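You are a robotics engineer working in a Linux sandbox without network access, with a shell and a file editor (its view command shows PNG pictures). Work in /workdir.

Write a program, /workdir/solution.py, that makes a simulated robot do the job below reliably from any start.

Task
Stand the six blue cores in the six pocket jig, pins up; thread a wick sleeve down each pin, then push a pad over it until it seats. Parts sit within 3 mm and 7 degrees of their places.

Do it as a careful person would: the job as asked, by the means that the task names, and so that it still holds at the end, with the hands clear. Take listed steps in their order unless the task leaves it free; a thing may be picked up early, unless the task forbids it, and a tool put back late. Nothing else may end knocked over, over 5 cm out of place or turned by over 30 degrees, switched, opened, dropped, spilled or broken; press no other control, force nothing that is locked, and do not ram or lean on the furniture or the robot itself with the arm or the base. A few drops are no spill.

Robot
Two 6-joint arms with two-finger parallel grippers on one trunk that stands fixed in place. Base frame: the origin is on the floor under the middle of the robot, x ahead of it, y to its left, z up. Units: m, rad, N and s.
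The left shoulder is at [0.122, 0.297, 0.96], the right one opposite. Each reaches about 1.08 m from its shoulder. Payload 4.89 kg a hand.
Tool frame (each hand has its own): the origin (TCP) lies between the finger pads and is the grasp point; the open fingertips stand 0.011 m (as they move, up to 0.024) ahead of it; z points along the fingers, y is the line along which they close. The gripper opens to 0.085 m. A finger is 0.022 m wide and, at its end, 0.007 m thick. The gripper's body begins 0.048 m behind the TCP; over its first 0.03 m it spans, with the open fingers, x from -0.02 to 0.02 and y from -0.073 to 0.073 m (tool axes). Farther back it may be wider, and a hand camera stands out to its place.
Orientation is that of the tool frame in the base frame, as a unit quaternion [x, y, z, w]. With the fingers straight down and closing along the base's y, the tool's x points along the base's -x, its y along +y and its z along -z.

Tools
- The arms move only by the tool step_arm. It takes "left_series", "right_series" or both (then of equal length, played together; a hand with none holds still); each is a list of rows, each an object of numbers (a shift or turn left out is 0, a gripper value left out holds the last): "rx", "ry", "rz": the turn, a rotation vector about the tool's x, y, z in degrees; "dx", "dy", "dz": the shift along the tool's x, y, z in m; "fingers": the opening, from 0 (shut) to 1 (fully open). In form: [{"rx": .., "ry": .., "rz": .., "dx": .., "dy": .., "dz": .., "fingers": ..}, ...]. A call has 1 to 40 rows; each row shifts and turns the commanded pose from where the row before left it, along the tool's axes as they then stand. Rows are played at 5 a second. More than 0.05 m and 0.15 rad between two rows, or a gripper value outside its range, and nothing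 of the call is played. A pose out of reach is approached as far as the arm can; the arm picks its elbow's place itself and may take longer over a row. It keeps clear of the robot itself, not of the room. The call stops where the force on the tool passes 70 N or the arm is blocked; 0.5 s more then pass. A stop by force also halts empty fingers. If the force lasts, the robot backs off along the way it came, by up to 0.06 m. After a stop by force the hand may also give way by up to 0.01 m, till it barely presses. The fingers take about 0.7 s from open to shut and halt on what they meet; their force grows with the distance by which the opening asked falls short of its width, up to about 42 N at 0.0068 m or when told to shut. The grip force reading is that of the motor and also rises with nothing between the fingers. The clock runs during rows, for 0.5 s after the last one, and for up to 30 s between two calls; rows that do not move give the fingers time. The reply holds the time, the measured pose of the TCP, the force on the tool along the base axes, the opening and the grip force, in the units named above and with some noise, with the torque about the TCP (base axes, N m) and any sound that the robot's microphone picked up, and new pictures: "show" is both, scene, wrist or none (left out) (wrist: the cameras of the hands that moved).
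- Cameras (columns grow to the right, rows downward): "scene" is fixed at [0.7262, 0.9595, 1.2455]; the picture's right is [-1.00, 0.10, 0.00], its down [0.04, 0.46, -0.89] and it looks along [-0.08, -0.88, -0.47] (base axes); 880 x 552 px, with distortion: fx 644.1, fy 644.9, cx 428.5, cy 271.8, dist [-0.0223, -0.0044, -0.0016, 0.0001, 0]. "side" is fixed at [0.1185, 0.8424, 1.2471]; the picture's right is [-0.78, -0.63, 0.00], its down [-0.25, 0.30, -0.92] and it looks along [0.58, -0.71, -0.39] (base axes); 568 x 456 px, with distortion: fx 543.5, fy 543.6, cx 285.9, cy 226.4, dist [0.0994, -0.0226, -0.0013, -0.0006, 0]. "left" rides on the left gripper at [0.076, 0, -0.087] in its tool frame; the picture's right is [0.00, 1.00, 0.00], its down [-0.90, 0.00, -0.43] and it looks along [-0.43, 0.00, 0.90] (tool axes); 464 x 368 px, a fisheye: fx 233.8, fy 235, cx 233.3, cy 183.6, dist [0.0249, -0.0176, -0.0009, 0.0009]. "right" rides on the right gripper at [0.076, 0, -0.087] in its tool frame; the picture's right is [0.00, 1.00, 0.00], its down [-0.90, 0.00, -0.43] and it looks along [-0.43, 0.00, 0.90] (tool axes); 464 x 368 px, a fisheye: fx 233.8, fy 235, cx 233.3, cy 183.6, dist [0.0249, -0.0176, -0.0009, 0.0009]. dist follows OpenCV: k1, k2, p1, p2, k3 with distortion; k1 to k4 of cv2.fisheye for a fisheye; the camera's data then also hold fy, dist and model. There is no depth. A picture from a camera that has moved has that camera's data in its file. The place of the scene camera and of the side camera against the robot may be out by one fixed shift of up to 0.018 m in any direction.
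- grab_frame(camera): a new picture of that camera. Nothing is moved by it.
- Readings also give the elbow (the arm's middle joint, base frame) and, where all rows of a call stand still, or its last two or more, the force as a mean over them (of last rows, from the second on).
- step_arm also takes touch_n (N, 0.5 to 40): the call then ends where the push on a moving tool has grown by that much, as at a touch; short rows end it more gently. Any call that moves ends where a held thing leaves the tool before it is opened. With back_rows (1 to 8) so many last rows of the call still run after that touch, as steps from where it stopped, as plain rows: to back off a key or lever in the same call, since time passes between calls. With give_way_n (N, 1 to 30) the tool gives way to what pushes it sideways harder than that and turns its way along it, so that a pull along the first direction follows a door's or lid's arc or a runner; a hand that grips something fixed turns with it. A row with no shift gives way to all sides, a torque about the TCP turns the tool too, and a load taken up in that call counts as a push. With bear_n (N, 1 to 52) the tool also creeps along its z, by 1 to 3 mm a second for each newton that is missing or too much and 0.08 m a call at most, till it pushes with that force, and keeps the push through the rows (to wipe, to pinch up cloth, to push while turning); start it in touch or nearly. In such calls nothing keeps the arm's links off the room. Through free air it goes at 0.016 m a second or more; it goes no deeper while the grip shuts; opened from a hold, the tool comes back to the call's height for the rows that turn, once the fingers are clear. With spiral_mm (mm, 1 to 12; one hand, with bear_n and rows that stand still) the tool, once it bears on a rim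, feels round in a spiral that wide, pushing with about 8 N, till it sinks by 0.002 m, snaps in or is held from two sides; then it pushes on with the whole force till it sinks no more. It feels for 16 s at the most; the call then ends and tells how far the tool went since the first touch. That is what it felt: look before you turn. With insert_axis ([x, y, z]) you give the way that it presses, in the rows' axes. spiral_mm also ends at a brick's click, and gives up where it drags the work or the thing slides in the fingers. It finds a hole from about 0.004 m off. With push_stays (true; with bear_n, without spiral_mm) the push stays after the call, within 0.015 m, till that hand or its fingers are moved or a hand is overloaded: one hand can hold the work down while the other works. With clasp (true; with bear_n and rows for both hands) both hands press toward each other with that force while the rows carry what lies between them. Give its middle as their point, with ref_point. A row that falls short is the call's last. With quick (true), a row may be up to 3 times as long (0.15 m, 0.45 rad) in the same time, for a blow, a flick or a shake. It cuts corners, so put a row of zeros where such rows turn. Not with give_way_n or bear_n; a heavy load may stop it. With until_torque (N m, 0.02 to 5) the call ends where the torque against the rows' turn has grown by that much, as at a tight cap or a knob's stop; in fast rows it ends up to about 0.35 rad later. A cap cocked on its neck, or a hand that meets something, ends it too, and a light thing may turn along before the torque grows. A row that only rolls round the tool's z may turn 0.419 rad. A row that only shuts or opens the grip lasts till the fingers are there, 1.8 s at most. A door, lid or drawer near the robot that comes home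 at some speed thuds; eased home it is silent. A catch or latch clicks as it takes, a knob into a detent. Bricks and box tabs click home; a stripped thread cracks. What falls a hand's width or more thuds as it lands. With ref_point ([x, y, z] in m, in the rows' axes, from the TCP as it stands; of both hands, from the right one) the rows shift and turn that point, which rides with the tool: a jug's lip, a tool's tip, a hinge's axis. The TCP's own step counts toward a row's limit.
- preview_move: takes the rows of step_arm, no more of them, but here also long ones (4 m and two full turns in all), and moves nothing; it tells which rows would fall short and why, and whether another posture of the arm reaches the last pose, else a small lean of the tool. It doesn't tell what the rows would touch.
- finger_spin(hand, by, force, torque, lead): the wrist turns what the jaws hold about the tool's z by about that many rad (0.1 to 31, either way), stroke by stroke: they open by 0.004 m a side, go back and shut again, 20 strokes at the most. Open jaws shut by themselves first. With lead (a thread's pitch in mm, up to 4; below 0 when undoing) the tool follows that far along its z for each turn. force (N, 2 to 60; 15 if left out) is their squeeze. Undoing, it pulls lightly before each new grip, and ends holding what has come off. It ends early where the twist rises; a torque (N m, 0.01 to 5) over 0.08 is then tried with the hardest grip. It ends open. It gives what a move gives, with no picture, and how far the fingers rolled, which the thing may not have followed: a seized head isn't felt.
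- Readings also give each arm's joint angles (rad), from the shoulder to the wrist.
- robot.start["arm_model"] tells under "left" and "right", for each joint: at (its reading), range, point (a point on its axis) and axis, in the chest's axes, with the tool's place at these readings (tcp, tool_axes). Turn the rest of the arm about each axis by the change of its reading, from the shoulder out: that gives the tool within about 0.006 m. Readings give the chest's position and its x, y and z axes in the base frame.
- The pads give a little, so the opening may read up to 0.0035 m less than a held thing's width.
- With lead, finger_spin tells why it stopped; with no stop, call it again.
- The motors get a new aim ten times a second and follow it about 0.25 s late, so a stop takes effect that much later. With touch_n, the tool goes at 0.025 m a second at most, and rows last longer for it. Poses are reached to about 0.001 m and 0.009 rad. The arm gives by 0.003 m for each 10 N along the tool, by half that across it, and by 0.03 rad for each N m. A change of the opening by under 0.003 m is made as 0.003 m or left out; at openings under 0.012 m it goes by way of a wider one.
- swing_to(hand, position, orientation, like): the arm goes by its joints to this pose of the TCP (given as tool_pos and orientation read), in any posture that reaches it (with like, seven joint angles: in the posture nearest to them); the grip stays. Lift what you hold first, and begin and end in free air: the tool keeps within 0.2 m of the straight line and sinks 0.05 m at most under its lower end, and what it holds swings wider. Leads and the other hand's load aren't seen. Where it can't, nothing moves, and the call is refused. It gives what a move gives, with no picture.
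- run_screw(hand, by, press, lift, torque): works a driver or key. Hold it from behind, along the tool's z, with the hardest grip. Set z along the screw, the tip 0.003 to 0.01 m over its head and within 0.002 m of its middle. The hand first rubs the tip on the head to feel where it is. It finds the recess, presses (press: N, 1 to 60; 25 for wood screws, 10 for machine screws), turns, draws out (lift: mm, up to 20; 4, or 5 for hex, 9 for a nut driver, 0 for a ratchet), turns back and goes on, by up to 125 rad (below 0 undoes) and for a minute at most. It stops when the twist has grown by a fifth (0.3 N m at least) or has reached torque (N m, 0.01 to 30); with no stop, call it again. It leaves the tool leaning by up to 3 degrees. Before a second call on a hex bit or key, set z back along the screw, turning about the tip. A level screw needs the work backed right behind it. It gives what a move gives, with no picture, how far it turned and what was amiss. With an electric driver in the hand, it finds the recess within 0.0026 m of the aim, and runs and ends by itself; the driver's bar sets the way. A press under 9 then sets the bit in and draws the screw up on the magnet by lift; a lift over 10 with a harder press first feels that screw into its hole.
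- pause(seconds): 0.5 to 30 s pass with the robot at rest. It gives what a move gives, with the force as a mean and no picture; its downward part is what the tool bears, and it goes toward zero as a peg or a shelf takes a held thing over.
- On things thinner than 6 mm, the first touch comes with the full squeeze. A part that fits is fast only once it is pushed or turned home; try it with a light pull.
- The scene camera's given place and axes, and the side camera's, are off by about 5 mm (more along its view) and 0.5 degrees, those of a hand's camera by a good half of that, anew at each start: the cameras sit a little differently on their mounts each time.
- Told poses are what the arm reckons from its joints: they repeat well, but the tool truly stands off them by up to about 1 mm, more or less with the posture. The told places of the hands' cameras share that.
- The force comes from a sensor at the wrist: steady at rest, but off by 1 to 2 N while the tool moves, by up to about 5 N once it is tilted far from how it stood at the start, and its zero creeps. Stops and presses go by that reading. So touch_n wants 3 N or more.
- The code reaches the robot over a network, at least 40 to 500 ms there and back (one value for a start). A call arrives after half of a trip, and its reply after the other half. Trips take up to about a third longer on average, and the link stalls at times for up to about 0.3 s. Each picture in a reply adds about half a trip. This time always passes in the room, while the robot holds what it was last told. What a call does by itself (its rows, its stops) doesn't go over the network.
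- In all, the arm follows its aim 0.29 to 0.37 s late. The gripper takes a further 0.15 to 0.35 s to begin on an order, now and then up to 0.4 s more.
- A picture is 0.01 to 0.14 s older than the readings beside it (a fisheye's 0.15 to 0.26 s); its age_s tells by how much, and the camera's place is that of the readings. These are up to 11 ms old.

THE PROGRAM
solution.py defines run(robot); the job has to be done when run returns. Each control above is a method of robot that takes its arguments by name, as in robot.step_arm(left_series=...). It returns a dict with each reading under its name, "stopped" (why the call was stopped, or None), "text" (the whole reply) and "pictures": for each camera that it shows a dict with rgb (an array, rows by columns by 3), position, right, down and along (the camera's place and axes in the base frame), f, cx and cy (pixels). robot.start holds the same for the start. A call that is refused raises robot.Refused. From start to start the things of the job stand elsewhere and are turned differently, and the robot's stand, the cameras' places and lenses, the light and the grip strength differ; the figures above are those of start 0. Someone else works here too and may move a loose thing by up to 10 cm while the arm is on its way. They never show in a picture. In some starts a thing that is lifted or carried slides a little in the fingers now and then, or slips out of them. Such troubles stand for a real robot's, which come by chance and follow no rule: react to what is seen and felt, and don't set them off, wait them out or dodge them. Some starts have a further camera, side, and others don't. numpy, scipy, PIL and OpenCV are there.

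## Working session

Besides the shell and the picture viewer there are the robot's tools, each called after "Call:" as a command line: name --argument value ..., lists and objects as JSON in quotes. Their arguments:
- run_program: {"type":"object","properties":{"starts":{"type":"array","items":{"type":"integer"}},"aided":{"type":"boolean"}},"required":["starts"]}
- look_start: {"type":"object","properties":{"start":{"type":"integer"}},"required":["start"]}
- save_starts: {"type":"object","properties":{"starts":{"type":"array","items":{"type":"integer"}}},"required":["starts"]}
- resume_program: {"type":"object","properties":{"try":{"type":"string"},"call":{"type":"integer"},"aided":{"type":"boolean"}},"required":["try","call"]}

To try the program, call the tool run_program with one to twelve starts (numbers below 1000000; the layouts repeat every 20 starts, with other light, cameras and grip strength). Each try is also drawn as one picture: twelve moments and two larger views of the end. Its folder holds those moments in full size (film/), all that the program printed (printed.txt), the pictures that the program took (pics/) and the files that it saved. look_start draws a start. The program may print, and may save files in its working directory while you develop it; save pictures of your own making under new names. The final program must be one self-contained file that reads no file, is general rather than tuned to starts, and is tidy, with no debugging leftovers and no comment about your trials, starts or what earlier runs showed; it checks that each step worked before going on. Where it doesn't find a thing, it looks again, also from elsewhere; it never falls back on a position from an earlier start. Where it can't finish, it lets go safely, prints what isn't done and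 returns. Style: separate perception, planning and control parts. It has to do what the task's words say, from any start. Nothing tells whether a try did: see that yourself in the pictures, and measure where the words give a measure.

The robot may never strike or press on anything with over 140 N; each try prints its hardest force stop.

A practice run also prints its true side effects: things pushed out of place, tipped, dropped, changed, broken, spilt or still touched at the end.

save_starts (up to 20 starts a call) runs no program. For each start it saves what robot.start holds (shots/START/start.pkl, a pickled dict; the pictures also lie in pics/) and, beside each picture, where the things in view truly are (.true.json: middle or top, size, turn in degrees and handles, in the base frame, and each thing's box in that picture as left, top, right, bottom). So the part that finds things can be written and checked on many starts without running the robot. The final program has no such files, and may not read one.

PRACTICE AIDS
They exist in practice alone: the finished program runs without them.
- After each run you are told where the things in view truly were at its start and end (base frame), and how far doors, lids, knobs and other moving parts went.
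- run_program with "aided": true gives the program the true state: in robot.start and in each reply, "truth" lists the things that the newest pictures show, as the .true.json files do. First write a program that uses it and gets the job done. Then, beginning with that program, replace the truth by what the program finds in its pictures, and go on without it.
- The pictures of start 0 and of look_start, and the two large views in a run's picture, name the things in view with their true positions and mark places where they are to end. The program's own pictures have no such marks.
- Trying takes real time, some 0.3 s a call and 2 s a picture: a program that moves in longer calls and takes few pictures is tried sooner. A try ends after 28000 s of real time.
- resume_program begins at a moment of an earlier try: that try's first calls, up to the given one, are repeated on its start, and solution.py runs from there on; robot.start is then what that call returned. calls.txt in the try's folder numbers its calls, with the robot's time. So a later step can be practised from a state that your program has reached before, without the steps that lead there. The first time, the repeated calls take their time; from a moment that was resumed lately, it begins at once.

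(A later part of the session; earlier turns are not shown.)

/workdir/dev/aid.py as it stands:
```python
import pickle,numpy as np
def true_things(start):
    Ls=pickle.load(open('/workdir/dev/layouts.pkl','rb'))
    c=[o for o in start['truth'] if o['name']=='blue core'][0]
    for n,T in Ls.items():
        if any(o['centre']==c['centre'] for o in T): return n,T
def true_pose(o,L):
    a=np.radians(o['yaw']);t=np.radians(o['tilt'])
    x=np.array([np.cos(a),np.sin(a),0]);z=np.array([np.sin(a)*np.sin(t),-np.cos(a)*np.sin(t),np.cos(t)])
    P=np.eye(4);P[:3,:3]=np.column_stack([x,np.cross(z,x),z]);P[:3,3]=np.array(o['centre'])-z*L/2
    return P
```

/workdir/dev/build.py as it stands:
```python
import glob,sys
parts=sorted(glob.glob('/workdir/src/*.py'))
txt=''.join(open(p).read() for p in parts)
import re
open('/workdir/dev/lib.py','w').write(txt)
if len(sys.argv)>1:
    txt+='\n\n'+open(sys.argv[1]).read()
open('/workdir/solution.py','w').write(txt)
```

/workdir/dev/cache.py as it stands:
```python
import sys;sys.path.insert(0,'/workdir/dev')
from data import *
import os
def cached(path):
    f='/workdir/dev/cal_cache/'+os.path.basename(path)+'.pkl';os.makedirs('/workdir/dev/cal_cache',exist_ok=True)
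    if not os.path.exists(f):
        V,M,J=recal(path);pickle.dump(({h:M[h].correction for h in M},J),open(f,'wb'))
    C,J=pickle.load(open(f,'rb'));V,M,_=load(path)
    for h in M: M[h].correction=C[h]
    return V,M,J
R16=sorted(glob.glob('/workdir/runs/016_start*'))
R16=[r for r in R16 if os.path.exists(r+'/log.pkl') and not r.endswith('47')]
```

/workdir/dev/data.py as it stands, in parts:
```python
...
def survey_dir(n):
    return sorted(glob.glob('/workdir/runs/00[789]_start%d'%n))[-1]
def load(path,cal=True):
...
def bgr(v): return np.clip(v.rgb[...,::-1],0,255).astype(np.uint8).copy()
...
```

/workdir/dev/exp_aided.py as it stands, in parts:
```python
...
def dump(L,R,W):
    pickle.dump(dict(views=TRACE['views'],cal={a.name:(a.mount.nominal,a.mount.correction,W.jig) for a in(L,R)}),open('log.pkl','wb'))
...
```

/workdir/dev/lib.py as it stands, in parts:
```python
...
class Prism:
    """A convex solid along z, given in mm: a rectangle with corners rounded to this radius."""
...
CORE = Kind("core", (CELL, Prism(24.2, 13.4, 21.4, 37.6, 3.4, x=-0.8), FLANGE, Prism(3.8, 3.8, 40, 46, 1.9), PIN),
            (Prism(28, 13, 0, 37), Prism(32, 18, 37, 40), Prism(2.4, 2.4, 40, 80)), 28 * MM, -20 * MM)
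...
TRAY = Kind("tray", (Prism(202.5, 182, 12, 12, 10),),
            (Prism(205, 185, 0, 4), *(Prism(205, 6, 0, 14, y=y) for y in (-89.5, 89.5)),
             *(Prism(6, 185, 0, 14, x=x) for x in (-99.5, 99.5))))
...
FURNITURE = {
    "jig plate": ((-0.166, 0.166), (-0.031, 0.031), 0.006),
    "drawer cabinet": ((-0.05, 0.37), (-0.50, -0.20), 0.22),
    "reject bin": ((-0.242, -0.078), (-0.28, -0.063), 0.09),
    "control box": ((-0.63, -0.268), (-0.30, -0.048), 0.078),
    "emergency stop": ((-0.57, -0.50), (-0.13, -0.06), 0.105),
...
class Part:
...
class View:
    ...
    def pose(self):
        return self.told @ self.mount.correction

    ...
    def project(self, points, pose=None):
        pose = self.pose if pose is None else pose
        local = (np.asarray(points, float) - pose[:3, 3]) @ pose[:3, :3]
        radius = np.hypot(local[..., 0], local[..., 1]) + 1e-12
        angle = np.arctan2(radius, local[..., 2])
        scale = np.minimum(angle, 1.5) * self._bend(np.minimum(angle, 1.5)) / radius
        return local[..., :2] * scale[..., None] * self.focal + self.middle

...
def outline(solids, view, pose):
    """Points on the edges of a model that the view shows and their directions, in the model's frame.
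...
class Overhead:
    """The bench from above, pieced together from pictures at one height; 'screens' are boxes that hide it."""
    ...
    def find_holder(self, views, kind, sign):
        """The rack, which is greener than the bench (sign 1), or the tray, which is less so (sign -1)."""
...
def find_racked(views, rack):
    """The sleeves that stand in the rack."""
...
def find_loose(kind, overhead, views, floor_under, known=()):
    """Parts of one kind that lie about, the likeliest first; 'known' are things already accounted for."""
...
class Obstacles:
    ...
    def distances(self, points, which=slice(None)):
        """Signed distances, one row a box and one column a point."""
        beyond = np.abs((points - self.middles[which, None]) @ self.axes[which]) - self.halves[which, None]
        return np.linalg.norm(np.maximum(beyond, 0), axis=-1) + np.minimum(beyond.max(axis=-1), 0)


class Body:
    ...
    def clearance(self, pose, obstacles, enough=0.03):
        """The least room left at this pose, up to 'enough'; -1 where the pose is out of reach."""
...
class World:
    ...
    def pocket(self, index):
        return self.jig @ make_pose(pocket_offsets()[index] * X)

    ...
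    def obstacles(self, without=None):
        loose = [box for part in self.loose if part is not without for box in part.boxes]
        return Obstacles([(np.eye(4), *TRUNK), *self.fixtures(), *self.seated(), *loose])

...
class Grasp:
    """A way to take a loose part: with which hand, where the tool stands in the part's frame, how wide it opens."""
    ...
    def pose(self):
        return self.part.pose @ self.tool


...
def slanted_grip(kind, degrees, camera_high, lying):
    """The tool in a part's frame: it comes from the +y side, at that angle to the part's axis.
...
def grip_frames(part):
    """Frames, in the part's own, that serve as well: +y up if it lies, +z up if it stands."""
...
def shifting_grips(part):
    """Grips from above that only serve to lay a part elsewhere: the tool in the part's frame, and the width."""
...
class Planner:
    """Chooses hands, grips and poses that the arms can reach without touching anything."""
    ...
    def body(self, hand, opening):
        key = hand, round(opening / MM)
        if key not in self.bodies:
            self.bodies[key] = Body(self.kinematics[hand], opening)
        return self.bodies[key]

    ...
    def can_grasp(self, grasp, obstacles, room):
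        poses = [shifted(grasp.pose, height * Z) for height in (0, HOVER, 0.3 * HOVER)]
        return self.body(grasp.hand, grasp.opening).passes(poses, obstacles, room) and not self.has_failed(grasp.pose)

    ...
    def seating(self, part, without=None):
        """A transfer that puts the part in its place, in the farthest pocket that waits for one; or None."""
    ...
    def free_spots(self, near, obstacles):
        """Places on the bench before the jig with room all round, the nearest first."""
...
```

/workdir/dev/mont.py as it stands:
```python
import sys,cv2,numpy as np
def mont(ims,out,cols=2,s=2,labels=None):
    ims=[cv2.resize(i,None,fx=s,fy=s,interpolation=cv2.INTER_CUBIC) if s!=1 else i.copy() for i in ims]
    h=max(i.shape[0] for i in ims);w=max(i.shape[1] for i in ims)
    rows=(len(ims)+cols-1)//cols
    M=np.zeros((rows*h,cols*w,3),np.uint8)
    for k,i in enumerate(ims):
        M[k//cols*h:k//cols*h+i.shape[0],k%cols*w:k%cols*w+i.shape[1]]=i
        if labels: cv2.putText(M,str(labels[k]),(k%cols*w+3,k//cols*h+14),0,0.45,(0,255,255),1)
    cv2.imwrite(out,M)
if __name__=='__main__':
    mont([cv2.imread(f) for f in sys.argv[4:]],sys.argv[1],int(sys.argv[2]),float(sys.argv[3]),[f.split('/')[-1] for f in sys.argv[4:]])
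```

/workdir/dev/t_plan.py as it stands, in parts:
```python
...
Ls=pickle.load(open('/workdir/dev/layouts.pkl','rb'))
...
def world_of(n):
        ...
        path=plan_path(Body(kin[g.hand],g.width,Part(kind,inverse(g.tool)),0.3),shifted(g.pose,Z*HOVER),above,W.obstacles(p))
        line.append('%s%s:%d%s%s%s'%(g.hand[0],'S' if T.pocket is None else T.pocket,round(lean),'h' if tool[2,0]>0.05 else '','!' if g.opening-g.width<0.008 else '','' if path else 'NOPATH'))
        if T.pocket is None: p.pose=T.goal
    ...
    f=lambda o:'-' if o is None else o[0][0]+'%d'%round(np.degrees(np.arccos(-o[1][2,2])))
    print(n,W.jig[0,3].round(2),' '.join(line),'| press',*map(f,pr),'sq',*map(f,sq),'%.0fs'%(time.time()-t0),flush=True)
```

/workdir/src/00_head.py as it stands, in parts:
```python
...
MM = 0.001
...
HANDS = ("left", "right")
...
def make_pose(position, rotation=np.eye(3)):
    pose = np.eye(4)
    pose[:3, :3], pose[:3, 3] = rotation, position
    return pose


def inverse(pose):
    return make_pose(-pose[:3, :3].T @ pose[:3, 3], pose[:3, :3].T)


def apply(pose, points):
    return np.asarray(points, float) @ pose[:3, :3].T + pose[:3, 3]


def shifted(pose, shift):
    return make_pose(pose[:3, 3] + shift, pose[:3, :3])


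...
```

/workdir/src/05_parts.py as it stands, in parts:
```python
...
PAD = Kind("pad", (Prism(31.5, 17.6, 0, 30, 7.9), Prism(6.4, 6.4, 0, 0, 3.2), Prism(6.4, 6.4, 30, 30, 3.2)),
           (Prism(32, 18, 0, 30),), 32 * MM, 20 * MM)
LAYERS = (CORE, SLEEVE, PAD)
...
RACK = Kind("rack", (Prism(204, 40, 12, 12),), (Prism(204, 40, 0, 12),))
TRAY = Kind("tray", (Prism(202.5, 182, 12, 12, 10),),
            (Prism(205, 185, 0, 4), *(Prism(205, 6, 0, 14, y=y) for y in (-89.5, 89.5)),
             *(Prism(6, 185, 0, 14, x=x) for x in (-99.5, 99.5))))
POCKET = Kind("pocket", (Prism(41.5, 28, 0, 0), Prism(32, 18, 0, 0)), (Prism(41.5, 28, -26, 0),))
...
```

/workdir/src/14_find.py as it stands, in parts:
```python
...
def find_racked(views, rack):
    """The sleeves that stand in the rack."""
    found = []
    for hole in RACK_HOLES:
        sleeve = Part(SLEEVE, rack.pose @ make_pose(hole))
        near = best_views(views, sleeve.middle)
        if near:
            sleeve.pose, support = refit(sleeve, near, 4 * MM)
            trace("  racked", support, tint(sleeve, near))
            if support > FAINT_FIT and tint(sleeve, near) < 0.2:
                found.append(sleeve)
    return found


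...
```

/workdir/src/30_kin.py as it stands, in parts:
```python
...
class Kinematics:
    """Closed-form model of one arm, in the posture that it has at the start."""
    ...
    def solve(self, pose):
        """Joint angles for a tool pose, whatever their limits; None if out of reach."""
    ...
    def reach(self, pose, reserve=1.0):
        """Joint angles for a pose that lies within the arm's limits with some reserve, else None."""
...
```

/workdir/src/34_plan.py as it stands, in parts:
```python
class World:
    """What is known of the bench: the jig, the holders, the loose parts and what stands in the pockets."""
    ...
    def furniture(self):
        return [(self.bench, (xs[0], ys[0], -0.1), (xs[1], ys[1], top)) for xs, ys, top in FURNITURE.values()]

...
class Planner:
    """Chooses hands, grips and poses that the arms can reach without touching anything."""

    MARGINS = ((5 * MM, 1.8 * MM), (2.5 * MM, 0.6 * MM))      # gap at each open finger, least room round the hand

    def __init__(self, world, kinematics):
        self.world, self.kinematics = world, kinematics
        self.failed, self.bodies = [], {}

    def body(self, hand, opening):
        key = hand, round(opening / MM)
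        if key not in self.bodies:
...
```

```bash
cd /workdir && cat > dev/t_dbg.py <<'EOF'
from t_plan import *
def why(B,pose,O):
    j=B.kinematics.reach(pose)
    if j is None: return 'reach %s'%(B.kinematics.solve(pose),)
    D=[(O.distances(apply(pose,c)).min(1)-m) for c,m in zip(B.clouds,B.margins)];D=np.array(D);h,o=np.unravel_index(D.argmin(),D.shape)
    return 'clr %.1f hand %d obst %d %.1f'%(B.clearance(pose,O)*1000,h,o,D.min()*1000)
if __name__=='__main__':
  for n in (0,10,11,16,9):
    W=world_of(n);st=pickle.load(open('shots/%d/start.pkl'%n,'rb'));kin={h:Kinematics(st,h) for h in HANDS};P=Planner(W,kin);O=W.obstacles()
    for p in [p for p in W.loose if p.kind is CORE]:
        if n and P.seating(p): continue
        print(n,(p.middle*1000).round(),'axis',p.pose[:3,2].round(2))
        if n==0:
          for lean in(45,55):
            for high in(False,True):
                g=p.pose@grip_frames(p)[0]@slanted_grip(CORE,lean,high,True)
                print('   ',lean,high,why(P.body('left',0.038),g,O))
        else:
          G=[Grasp(h,p,t,w,w+0.01) for t,w in shifting_grips(p) for h in HANDS];G=[g for g in G if P.can_grasp(g,O,0.0006)]
          print('    shifts',[(g.hand[0],round(np.degrees(np.arccos(-g.tool[2,2])))) for g in G],'spots',[(apply(inverse(W.bench),s)*1000).round()[:2] for s in P.free_spots(p.middle,W.obstacles(p))][:5])
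EOF
python3 dev/t_dbg.py
```

```text
0 [725. 467. 773.] axis [0.94 0.34 0.07]
    45 False clr -1.4 hand 6 obst 19 -1.4
    45 True reach [-0.29  1.02  0.93  1.23  1.53 -3.1 ]
    55 False clr -0.5 hand 6 obst 19 -0.5
    55 True reach [-0.28  0.89  1.14  1.5   1.54 -3.09]
0 [741. 413. 773.] axis [0.96 0.27 0.07]
    45 False clr 3.0 hand 6 obst 28 3.0
    45 True reach [-0.21  1.06  0.85  1.19  1.52 -3.09]
    55 False clr 3.0 hand 6 obst 28 3.0
    55 True reach [-0.2   0.92  1.08  1.46  1.53 -3.07]
0 [756. 359. 773.] axis [0.98 0.17 0.07]
    45 False clr -0.9 hand 1 obst 18 -0.9
    45 True reach [-0.12  1.12  0.73  1.13  1.53 -3.1 ]
    55 False clr -0.5 hand 1 obst 18 -0.5
    55 True reach [-0.12  0.97  0.99  1.42  1.54 -3.09]
0 [816. 493. 773.] axis [-0.96 -0.26  0.07]
    45 False reach [-0.28  0.84  1.75  3.31  1.56  3.13]
    45 True clr -1.6 hand 6 obst 19 -1.6
    55 False reach [-0.28  0.8   1.68  3.02  1.56  3.13]
    55 True clr -0.5 hand 6 obst 19 -0.5
0 [832. 439. 773.] axis [-0.98 -0.17  0.07]
    45 False reach [-0.21  0.86  1.71  3.29  1.55  3.12]
    45 True clr 3.0 hand 1 obst 40 3.0
    55 False reach [-0.2   0.82  1.64  2.99  1.56  3.12]
    55 True clr 3.0 hand 1 obst 40 3.0
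0 [847. 385. 773.] axis [-0.95 -0.31  0.07]
    45 False clr -1.6 hand 6 obst 18 -1.6
    45 True clr -1.6 hand 1 obst 18 -1.6
    55 False clr -0.5 hand 6 obst 18 -0.5
    55 True clr -0.5 hand 1 obst 18 -0.5
10 [868. 415. 773.] axis [-0.99 -0.14  0.07]
    shifts [('l', 75)] spots [array([350., 150.]), array([270., 130.]), array([210., 130.]), array([170., 170.]), array([170.,  90.])]
10 [886. 304. 773.] axis [-0.98 -0.19  0.07]
    shifts [('l', 75), ('l', 75)] spots [array([250., 130.]), array([190., 130.]), array([310., 150.]), array([150.,  90.]), array([150., 170.])]
11 [793. 384. 773.] axis [-0.91  0.41  0.07]
    shifts [('l', 75)] spots [array([350., 130.]), array([290., 150.]), array([170., 110.]), array([230., 170.]), array([170., 170.])]
16 [890. 507. 773.] axis [-0.98 -0.21  0.07]
    shifts [('l', 75)] spots [array([310., 170.]), array([230., 150.]), array([150., 130.]), array([110.,  90.]), array([110., 170.])]
9 [907. 485. 773.] axis [-0.99 -0.12  0.07]
    shifts [('l', 75)] spots [array([230., 170.]), array([290., 170.]), array([350., 170.]), array([170., 170.]), array([90., 70.])]
```

```bash
cd /workdir && cat > /tmp/t.py <<'EOF'
import sys;sys.path.insert(0,'/workdir/dev')
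from cache import *
from mont import mont
import t_plan
print([o for n in range(20) for o in t_plan.Ls[n] if o['name'] in('shallow core tray',)][:2])
ims=[]
for r in R16[:3]:
    V,M,J=cached(r);vs=[v for v in V if v.tag.startswith('core') and v.tag.endswith('hover')]
    O=Overhead(vs,J['left'],[],0.012);T=O.find_holder(vs,TRAY,-1)
    if T is None: continue
    print(T.pose[:3,3],T.pose[:3,0])
    for v in vs[:2]:
        im=bgr(v);im=cv2.resize(im,None,fx=1.6,fy=1.6,interpolation=cv2.INTER_CUBIC)
        for sol,c in (((Prism(202.5,182,12,12,10),),(0,0,255)),((Prism(194.5,174,12,12,6),),(0,255,255))):
            p,_,_=outline(sol,v,T.pose)
            for q in ((v.project(apply(T.pose,p))+0.5)*1.6-0.5)[::4]: cv2.circle(im,tuple(np.rint(q).astype(int)),1,c,-1)
        ims.append(im[:420])
mont(ims[:4],'/tmp/m.png',2,1)
EOF
python3 /tmp/t.py
```

```text
[{'name': 'shallow core tray', 'centre': [0.914, 0.353, 0.767], 'size': [0.185, 0.205, 0.014], 'yaw': -94.0, 'tilt': 0, 'foot_top_z': [0.76, 0.774]}, {'name': 'shallow core tray', 'centre': [0.71, 0.367, 0.767], 'size': [0.185, 0.205, 0.014], 'yaw': -91.0, 'tilt': 0, 'foot_top_z': [0.76, 0.774], 'box': [200, 197, 312, 286]}]
[0.83 0.35 0.76] [-0.96 -0.28  0.  ]
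[0.67 0.37 0.76] [-1.   -0.09  0.  ]
[0.8  0.35 0.76] [-1.   -0.04  0.  ]
```

View /tmp/m.png

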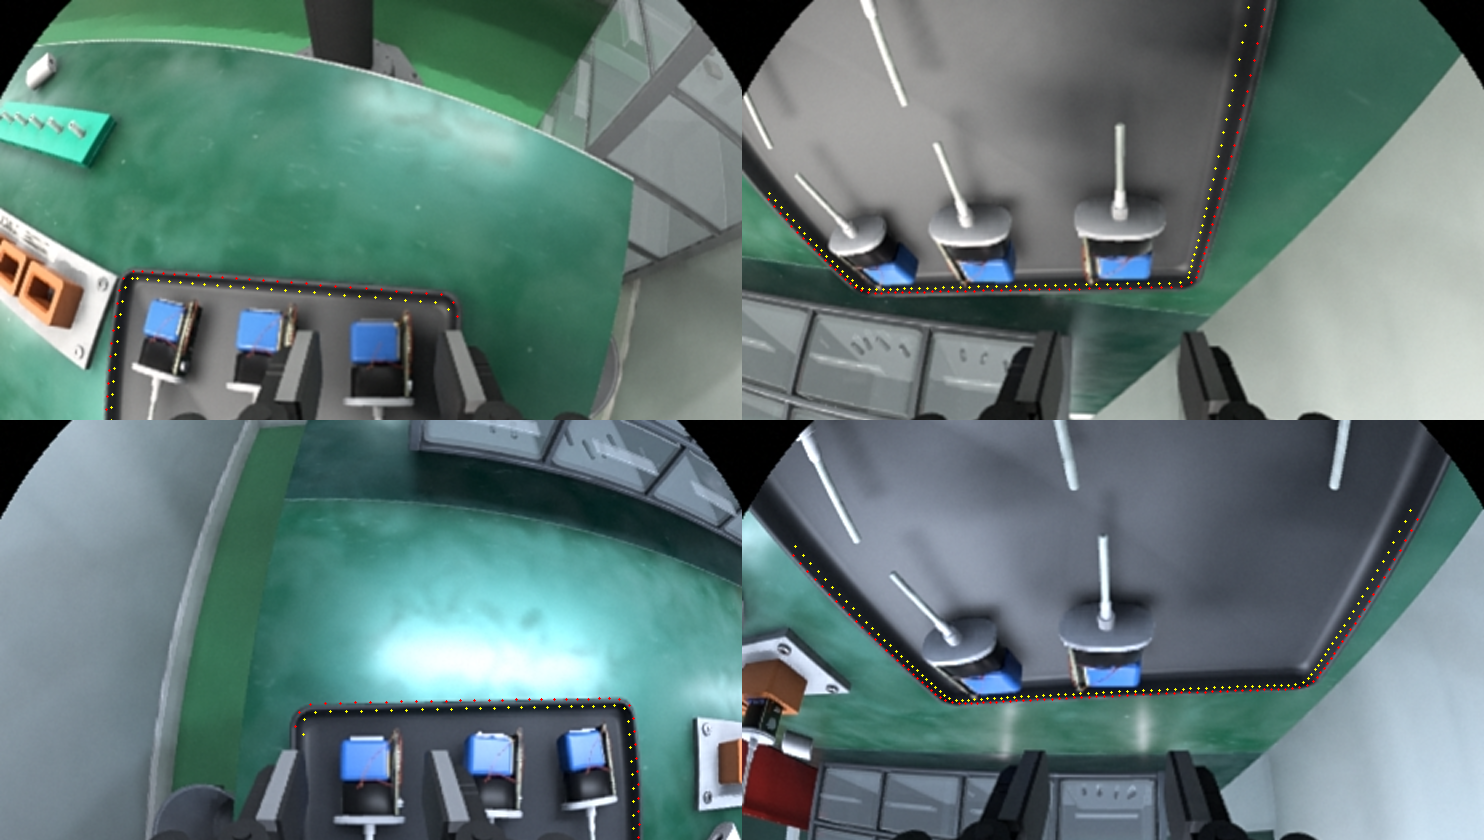

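```bash
cd /workdir && python3 - <<'EOF'
def sub(path, old, new, count=1):
    t=open(path).read()
    assert old in t,(path,old)
    open(path,'w').write(t.replace(old,new,count))
sub('src/05_parts.py','''*(Prism(205, 6, 0, 14, y=y) for y in (-89.5, 89.5)),
             *(Prism(6, 185, 0, 14, x=x) for x in (-99.5, 99.5))))''','''*(Prism(205, 4, 0, 14, y=y) for y in (-90.5, 90.5)),
             *(Prism(4, 185, 0, 14, x=x) for x in (-100.5, 100.5))))''')
sub('src/34_plan.py','''    MARGINS = ((5 * MM, 1.8 * MM), (2.5 * MM, 0.6 * MM))      # gap at each open finger, least room round the hand''',
'''    # The gap at each open finger and the least room round the hand, from ample to tight.
    MARGINS = np.array([(5, 1.8), (3.5, 1.2), (2.5, 0.4)]) * MM''')
EOF
python3 dev/build.py
cat > dev/mk_worlds.py <<'EOF'
from cache import *
import t_plan,time
for n in map(int,sys.argv[1:]):
    V,M,J=cached(survey_dir(n));V=[v for v in V if v.tag!='park'];W=World(J['left']);T=t_plan.world_of(n);t=time.time()
    log=[];lib.trace=lambda *a:log.append(a)
    O=Overhead(V,W.jig,W.furniture(),0.014)
    for kind,sg in((RACK,1),(TRAY,-1)): W.holders[kind]=O.find_holder(V,kind,sg)
    W.loose=find_racked(V,W.holders[RACK])
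    for kind in(CORE,PAD): W.loose+=find_loose(kind,O,V,W.floor_under)
    err={k:[min(np.linalg.norm(p.middle-q.middle) for p in W.loose if p.kind is k)*1000 for q in T.loose if q.kind is k] for k in LAYERS}
    R=np.array([a[1:] for a in log if a[0]=='  racked'])
    print(n,[sum(p.kind is k for p in W.loose) for k in LAYERS],[round(max(err[k]),1) for k in LAYERS],'racked',R[:,0].min().round(2),R[:,1].max().round(2),'pads',np.sort([max(a[3][:2]) for a in log if a[:2]==('  spot','pad')])[::-1][4:9],'%.0fs'%(time.time()-t),flush=True)
    pickle.dump((W.jig,[(p.kind.name,p.pose) for p in W.loose+list(W.holders.values())]),open('/workdir/dev/cal_cache/world%d.pkl'%n,'wb'))
EOF
(python3 dev/mk_worlds.py 0 1 2 3 4 5 6 7 8 9 > /tmp/a.txt 2>&1 &  python3 dev/mk_worlds.py 10 11 12 13 14 15 16 17 18 19 > /tmp/b.txt 2>&1; wait); cat /tmp/a.txt /tmp/b.txt
```

```text
0 [6, 6, 6] [np.float64(1.6), np.float64(0.9), np.float64(1.3)] racked 0.52 0.09 pads [0.62 0.62 0.29 0.26 0.23] 7s
1 [6, 6, 6] [np.float64(2.9), np.float64(1.2), np.float64(1.6)] racked 0.52 0.03 pads [0.57 0.57] 5s
2 [6, 6, 6] [np.float64(2.2), np.float64(1.0), np.float64(2.5)] racked 0.49 0.13 pads [0.57 0.51] 5s
3 [6, 6, 6] [np.float64(1.4), np.float64(1.1), np.float64(4.2)] racked 0.49 0.1 pads [0.6  0.59] 5s
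4 [6, 6, 6] [np.float64(1.5), np.float64(0.8), np.float64(2.3)] racked 0.47 0.04 pads [0.67 0.63] 6s
5 [6, 6, 6] [np.float64(2.1), np.float64(2.0), np.float64(2.9)] racked 0.45 0.1 pads [0.62 0.61 0.18 0.18 0.17] 6s
6 [6, 6, 7] [np.float64(2.2), np.float64(1.0), np.float64(2.2)] racked 0.51 0.13 pads [0.59 0.58 0.35 0.3  0.3 ] 10s
7 [6, 6, 6] [np.float64(1.6), np.float64(1.5), np.float64(1.9)] racked 0.47 0.06 pads [0.51 0.51] 6s
8 [6, 6, 6] [np.float64(1.8), np.float64(0.7), np.float64(3.3)] racked 0.49 0.09 pads [0.54 0.47] 6s
9 [6, 6, 6] [np.float64(1.5), np.float64(1.2), np.float64(1.2)] racked 0.48 0.05 pads [0.59 0.58 0.31 0.22 0.2 ] 8s
10 [6, 6, 6] [np.float64(1.1), np.float64(1.1), np.float64(0.8)] racked 0.39 0.06 pads [0.62 0.59] 6s
11 [6, 6, 6] [np.float64(0.6), np.float64(0.4), np.float64(1.8)] racked 0.57 0.13 pads [0.6  0.58 0.18 0.17] 6s
12 [6, 6, 6] [np.float64(1.0), np.float64(1.4), np.float64(2.7)] racked 0.4 0.11 pads [0.59 0.55] 6s
13 [6, 6, 6] [np.float64(1.1), np.float64(0.7), np.float64(1.2)] racked 0.49 0.12 pads [0.61 0.56 0.15] 6s
14 [6, 6, 6] [np.float64(1.7), np.float64(1.1), np.float64(2.6)] racked 0.47 0.12 pads [0.54 0.53 0.27 0.23 0.23] 6s
15 [6, 6, 6] [np.float64(2.9), np.float64(2.1), np.float64(2.5)] racked 0.48 0.07 pads [0.64 0.62] 6s
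16 [6, 6, 6] [np.float64(4.6), np.float64(1.6), np.float64(2.7)] racked 0.5 0.2 pads [0.62 0.59] 5s
17 [6, 6, 6] [np.float64(1.0), np.float64(1.4), np.float64(2.2)] racked 0.43 0.06 pads [0.56 0.55 0.17] 6s
18 [6, 6, 6] [np.float64(1.2), np.float64(0.7), np.float64(1.4)] racked 0.58 0.13 pads [0.65 0.64 0.22 0.2  0.19] 7s
19 [6, 6, 6] [np.float64(1.1), np.float64(1.0), np.float64(2.4)] racked 0.53 0.08 pads [0.54 0.54] 6s
```

```bash
cd /workdir && sed -i 's/tint(sleeve, near) < 0.2:/tint(sleeve, near) < 0.33:/' src/14_find.py && python3 dev/build.py && python3 - <<'EOF'
t=open('dev/t_plan.py').read()
t=t.replace("if __name__=='__main__':","""def seen_world(n):
    J,L=pickle.load(open('/workdir/dev/cal_cache/world%d.pkl'%n,'rb'));W=World(J);KK={k.name:k for k in(*LAYERS,RACK,TRAY)}
    for k,p in L:
        if KK[k] in LAYERS: W.loose.append(Part(KK[k],p))
        else: W.holders[KK[k]]=Part(KK[k],p)
    return W
if __name__=='__main__':""").replace("W=world_of(n);st","W=seen_world(n);st").replace("'!' if g.opening-g.width<0.008 else ''","'!'*((g.opening-g.width<0.008)+(g.opening-g.width<0.006))").replace("'| press',*map(f,pr),'sq',*map(f,sq),","'NOPRESS'*(None in pr+sq),")
open('dev/t_plan.py','w').write(t)
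EOF
(python3 dev/t_plan.py 0 1 2 3 4 5 6 7 8 9 > /tmp/a.txt 2>&1 &  python3 dev/t_plan.py 10 11 12 13 14 15 16 17 18 19 > /tmp/b.txt 2>&1; wait); cat /tmp/a.txt /tmp/b.txt
```

```text
Traceback (most recent call last):
  File "/workdir/dev/t_plan.py", line 35, in <module>
    line.append('%s%s:%d%s%s%s'%(g.hand[0],'S' if T.pocket is None else T.pocket,round(lean),'h' if tool[2,0]>0.05 else '','!'*((g.opening-g.width<0.008)+(g.opening-g.width<0.006)),'' if path else 'NOPATH'))
                                                                                                                           ~~~^^~~~~~~~~~~~~~~~~~~~~~~~~~~~~~~~~~~~~~~~~~~~~~~~~~~~~
TypeError: can't multiply sequence by non-int of type 'numpy.bool'
Traceback (most recent call last):
  File "/workdir/dev/t_plan.py", line 35, in <module>
    line.append('%s%s:%d%s%s%s'%(g.hand[0],'S' if T.pocket is None else T.pocket,round(lean),'h' if tool[2,0]>0.05 else '','!'*((g.opening-g.width<0.008)+(g.opening-g.width<0.006)),'' if path else 'NOPATH'))
                                                                                                                           ~~~^^~~~~~~~~~~~~~~~~~~~~~~~~~~~~~~~~~~~~~~~~~~~~~~~~~~~~
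TypeError: can't multiply sequence by non-int of type 'numpy.bool'
```

```bash
cd /workdir && sed -i "s/'!'\*((g.opening-g.width<0.008)+(g.opening-g.width<0.006))/'!'*(int(g.opening-g.width<0.008)+int(g.opening-g.width<0.006))/" dev/t_plan.py; (python3 dev/t_plan.py 0 1 2 3 4 5 6 7 8 9 > /tmp/a.txt 2>&1 &  python3 dev/t_plan.py 10 11 12 13 14 15 16 17 18 19 > /tmp/b.txt 2>&1; wait); cat /tmp/a.txt /tmp/b.txt
```

```text
0 0.84 | l0:45h! l1:45! l2:45h l3:45 l4:50! l5:45 | l0:0 l1:0 l5:0 l4:0 l3:0 l2:0 | r4:45 r3:45 r2:45 r1:45 r0:45 rS:90 l5:45  5s
1 0.79 | l0:45h! l1:45! l2:45h l3:50 l4:45! l5:55 | l0:0 l1:0 l5:0 l4:0 r3:0 r2:0 | r5:45 r4:45 r3:45 r2:45 rS:90h r1:45h STUCK[array([-194.,  -18.,    9.])]  6s
2 0.74 | l0:45h! l1:45! l2:45h l3:45 l4:45h! l5:45! | l5:0 r4:0 r3:0 r2:0 r1:0 r0:0 | l0:45 l1:45 l2:45 r5:45 r4:45 lS:90 l3:45  7s
3 0.79 | l0:45h!! l1:45! l2:45 l3:45 l4:45! lS:90h! r5:45 | l0:0 l1:0 l5:0 l4:0 l3:0 l2:0 | r5:45 r4:45h r3:45 lS:90 l2:45 rS:90h! r1:45h rS:90 r0:45h  7s
4 0.79 | l0:45! l1:45! l2:45 l3:45 l4:45! lS:90h! r5:45 | l0:0 l1:0 l5:0 l4:0 r3:0 r2:0 | l0:45 r5:45h r4:45 r3:45 r2:45 r1:45  5s
5 0.79 | l0:45h!! l1:45! l2:45h l3:45 l4:45h! l5:45! | l0:0 l1:0 l5:0 l4:0 r3:0 r2:0 | l0:45 r5:45 r4:45 r3:50h r2:45 r1:45  5s
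6 0.89 | l0:45!! l1:45 lS:90! l2:45 lS:90h l3:45h lS:90h l4:40h STUCK[array([234., -68.,  13.])] | l3:0 l4:0 l1:10 l2:10 r0:10 | l0:45 l1:45 r4:45 r3:45 r2:45  5s
7 0.84 | l0:45h! l1:45! l2:45h l3:45 l4:45! l5:45 | l1:0 l2:0 l5:0 l4:0 r0:0 r3:10 | l4:45h l0:50h r5:45 r3:45 r2:45 r1:45!!  5s
8 0.69 | l0:45! l1:45!! l2:45 l3:45 l4:45! l5:40h! | l0:0 l5:0 l4:0 r3:0 r2:0 r1:0 | l0:45 l5:45 r4:45 r3:45 r2:45 STUCK[array([-179.,  -35.,   11.])]  6s
9 0.89 | l0:45h!! l1:55! l2:45h l5:55 lS:90h l3:40h lS:90 l4:45 | l2:0 l3:0 l5:0 l4:0 l0:10 l1:10 | r4:45 r3:45 r2:45 r1:45 STUCK[array([ 35., -95.,   9.]), array([-190.,  -15.,    9.])]  5s
10 0.79 | l0:45! l1:45h l2:50 l3:45h! l4:55 STUCK[array([356., -79.,  13.])] | l0:0 l1:0 l4:0 l3:0 r2:0 | l0:45!! r4:45 r3:45 r2:45h r1:45  4s
11 0.69 | l0:55!! l1:45!! l2:50 l3:45 l4:45 l5:45! | l0:0 l5:0 l4:0 r3:0 r2:0 r1:0 | l0:45 l5:45 r4:45 r3:45 r2:45 r1:45  5s
12 0.74 | l0:45h! l1:45! l2:45h l3:45 r4:40! l5:35 | l0:0 l1:0 l2:0 l5:0 l4:0 l3:0 | r5:45 r4:45 r3:45 r2:45 r1:45h lS:90 r0:45  6s
13 0.84 | l0:45! l1:45! l2:45 l3:45 l4:45! l5:55! | l1:0 l2:0 l5:0 l4:0 l3:0 r0:0 | l0:45 r5:45 r4:45 r3:45 r2:45 rS:90! r1:45  5s
14 0.74 | l0:45! l1:45! l2:45 l3:45 l4:45 lS:90h! r5:45 | l0:0 l1:0 l2:0 l5:0 l4:0 l3:0 | l5:45 r4:45 r3:45 r2:45 lS:90 l0:45 rS:90h r1:45h  6s
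15 0.79 | l0:45! l1:45! l2:45 l3:45 l4:45 lS:90h l5:45 | l0:0 l1:0 l5:0 l4:0 l3:0 l2:0 | l0:45 l2:45h r5:45 r4:45 r3:45 r1:45  5s
16 0.84 | l0:55h!! l1:50! l2:45h l3:50 l4:55 lS:90h! l5:45 | l0:0 l5:0 l4:0 l3:0 l2:0 r1:10 | l5:45 r4:45 r3:45 r2:45 rS:90h r1:45 STUCK[array([-178.,  -32.,   11.])]  6s
17 0.69 | l0:50! l1:45!! l3:50 l2:45 l4:45! l5:40h! | l0:0 l1:0 l2:0 l5:0 l4:0 r3:0 | r5:45 r4:45 r3:45 r2:45 r1:45h STUCK[array([-43., -65.,   9.])]  5s
18 0.84 | l0:45h! l1:45! l2:45h l3:45 l4:45 l5:45 | l0:0 l5:0 l4:0 l3:0 r2:10 r1:10 | l0:45 r5:45 r4:45 r3:45 r2:45 rS:90h r1:45  6s
19 0.79 | l0:45h!! l1:45! l2:45 l3:45 l4:45h l5:45 | l0:0 l1:0 l5:0 l4:0 r3:0 r2:0 | r5:45 r4:45 r3:45 r2:45 r1:45 lS:90 l0:45  5s
```

```bash
cd /workdir && cat > dev/t_dbg2.py <<'EOF'
from t_dbg import *
names=['trunk','bench',*FURNITURE]+['pocket%d'%i for i in range(6)]
for n,kind,xy in ((1,PAD,(-194,-18)),(8,PAD,(-179,-35)),(16,PAD,(-178,-32)),(9,PAD,(35,-95)),(9,PAD,(-190,-15)),(17,PAD,(-43,-65)),(6,CORE,(234,-68)),(10,CORE,(356,-79))):
    W=seen_world(n);st=pickle.load(open('shots/%d/start.pkl'%n,'rb'));kin={h:Kinematics(st,h) for h in HANDS};P=Planner(W,kin)
    p=min(W.loose,key=lambda p:np.linalg.norm(apply(inverse(W.bench),p.middle)[:2]*1000-xy));W.loose=[p]
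    print(n,kind.name,xy,'axis(jig)',(inverse(W.bench)@p.pose)[:3,2].round(2),'x',(inverse(W.bench)@p.pose)[:3,0].round(2))
    for full in (0,3) if kind is PAD else (0,):
        W.stacks=[[Part(k,W.pocket(i)@make_pose(Z*k.seat)) for k in LAYERS[:full]] for i in range(6)];O=W.obstacles()
        R=[]
        for t,w in shifting_grips(p):
            for h in HANDS:
                g=Grasp(h,p,t,w,w+0.005);B=P.body(h,g.opening)
                R.append((min(B.clearance(shifted(g.pose,Z*z),O) for z in(0,0.012,0.04)),g,B))
        R.sort(key=lambda r:-r[0])
        print('  full',full,'ok',sum(r[0]>0.0004 for r in R),[(r[1].hand[0],round(r[1].width*1000),(inverse(W.bench)@r[1].pose)[:3,2].round(2),round(r[0]*1000,1),why(r[2],r[1].pose,O)) for r in R[:2]])
print(list(enumerate(names)))
EOF
python3 dev/t_dbg2.py
```

```text
1 pad (-194, -18) axis(jig) [-0.85 -0.53  0.  ] x [ 0.53 -0.85  0.  ]
  full 0 ok 8 [('l', 32, array([-0.6 , -0.37, -0.71]), np.float64(2.5), 'clr 2.5 hand 0 obst 23 2.5'), ('r', 32, array([-0.6 , -0.37, -0.71]), np.float64(2.5), 'clr 2.5 hand 0 obst 23 2.5')]
  full 3 ok 0 [('r', 30, array([-0., -0., -1.]), np.float64(-5.0), 'clr -5.0 hand 9 obst 4 -5.0'), ('r', 30, array([-0., -0., -1.]), np.float64(-5.0), 'clr -5.0 hand 4 obst 4 -5.0')]
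8 pad (-179, -35) axis(jig) [-0.96 -0.28  0.04] x [ 0.28 -0.96  0.02]
  full 0 ok 0 [('l', 30, array([ 0.04, -0.28, -0.96]), np.float64(-6.1), 'clr -6.1 hand 9 obst 9 -6.1'), ('l', 30, array([ 0.04, -0.28, -0.96]), np.float64(-6.1), 'clr -6.1 hand 4 obst 9 -6.1')]
  full 3 ok 0 [('l', 30, array([-0.04, -0.03, -1.  ]), np.float64(-9.3), 'clr -9.3 hand 8 obst 27 -9.3'), ('r', 30, array([-0.04, -0.03, -1.  ]), np.float64(-9.3), 'clr -9.3 hand 8 obst 27 -9.3')]
16 pad (-178, -32) axis(jig) [-0.89 -0.4  -0.2 ] x [ 0.4  -0.91  0.03]
  full 0 ok 0 [('r', 30, array([ 0.29, -0.18, -0.94]), np.float64(-3.6), 'clr -3.6 hand 4 obst 9 -3.6'), ('r', 30, array([ 0.29, -0.18, -0.94]), np.float64(-3.6), 'clr -3.6 hand 4 obst 9 -3.6')]
  full 3 ok 0 [('r', 30, array([ 0.29, -0.18, -0.94]), np.float64(-3.6), 'clr -3.6 hand 4 obst 9 -3.6'), ('r', 30, array([ 0.29, -0.18, -0.94]), np.float64(-3.6), 'clr -3.6 hand 4 obst 9 -3.6')]
9 pad (35, -95) axis(jig) [ 0.47 -0.88  0.  ] x [0.88 0.47 0.  ]
  full 0 ok 12 [('l', 32, array([ 0.33, -0.62, -0.71]), np.float64(2.5), 'clr 2.5 hand 5 obst 23 2.5'), ('l', 32, array([ 0.33, -0.62, -0.71]), np.float64(2.5), 'clr 2.5 hand 5 obst 23 2.5')]
  full 3 ok 0 [('l', 30, array([-0.44, -0.24, -0.87]), np.float64(-2.8), 'clr -2.8 hand 9 obst 47 -2.8'), ('l', 30, array([-0.44, -0.24, -0.87]), np.float64(-2.8), 'clr -2.8 hand 4 obst 47 -2.8')]
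9 pad (-190, -15) axis(jig) [ 0.81 -0.59  0.  ] x [0.59 0.81 0.  ]
  full 0 ok 0 [('l', 30, array([-0.42, -0.57, -0.71]), np.float64(0.2), 'clr 0.2 hand 0 obst 2 0.2'), ('r', 30, array([-0.42, -0.57, -0.71]), np.float64(0.2), 'clr 0.2 hand 0 obst 2 0.2')]
  full 3 ok 0 [('r', 30, array([-0.15, -0.21, -0.97]), np.float64(-1.3), 'clr -1.3 hand 4 obst 27 -1.3'), ('r', 30, array([-0.15, -0.21, -0.97]), np.float64(-1.3), 'clr -1.3 hand 9 obst 27 -1.3')]
17 pad (-43, -65) axis(jig) [ 0.2  -0.98  0.  ] x [0.98 0.2  0.  ]
  full 0 ok 28 [('l', 30, array([-0., -0., -1.]), np.float64(2.5), 'clr 2.5 hand 5 obst 23 2.5'), ('r', 30, array([-0., -0., -1.]), np.float64(2.5), 'clr 2.5 hand 5 obst 23 2.5')]
  full 3 ok 0 [('l', 30, array([-0., -0., -1.]), np.float64(-4.4), 'clr -4.4 hand 8 obst 37 -4.4'), ('r', 30, array([-0., -0., -1.]), np.float64(-4.4), 'clr -4.4 hand 8 obst 37 -4.4')]
6 core (234, -68) axis(jig) [0.07 1.   0.07] x [-1.    0.07  0.  ]
  full 0 ok 3 [('l', 28, array([-0.01, -0.19, -0.98]), np.float64(2.5), 'clr 2.5 hand 0 obst 23 2.5'), ('l', 28, array([-0.03, -0.44, -0.9 ]), np.float64(0.6), 'clr 0.6 hand 6 obst 24 0.6')]
10 core (356, -79) axis(jig) [-0.24  0.97  0.07] x [0.97 0.24 0.  ]
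  full 0 ok 0 [('l', 28, array([ 0.05, -0.19, -0.98]), np.float64(0.2), 'clr 0.2 hand 6 obst 19 0.2'), ('l', 28, array([ 0.1 , -0.43, -0.9 ]), np.float64(-0.4), 'clr -0.4 hand 6 obst 19 -0.4')]
[(0, 'trunk'), (1, 'bench'), (2, 'jig plate'), (3, 'drawer cabinet'), (4, 'reject bin'), (5, 'control box'), (6, 'emergency stop'), (7, 'knobs and display'), (8, 'sample stand'), (9, 'sample'), (10, 'next station'), (11, 'pocket0'), (12, 'pocket1'), (13, 'pocket2'), (14, 'pocket3'), (15, 'pocket4'), (16, 'pocket5')]
```

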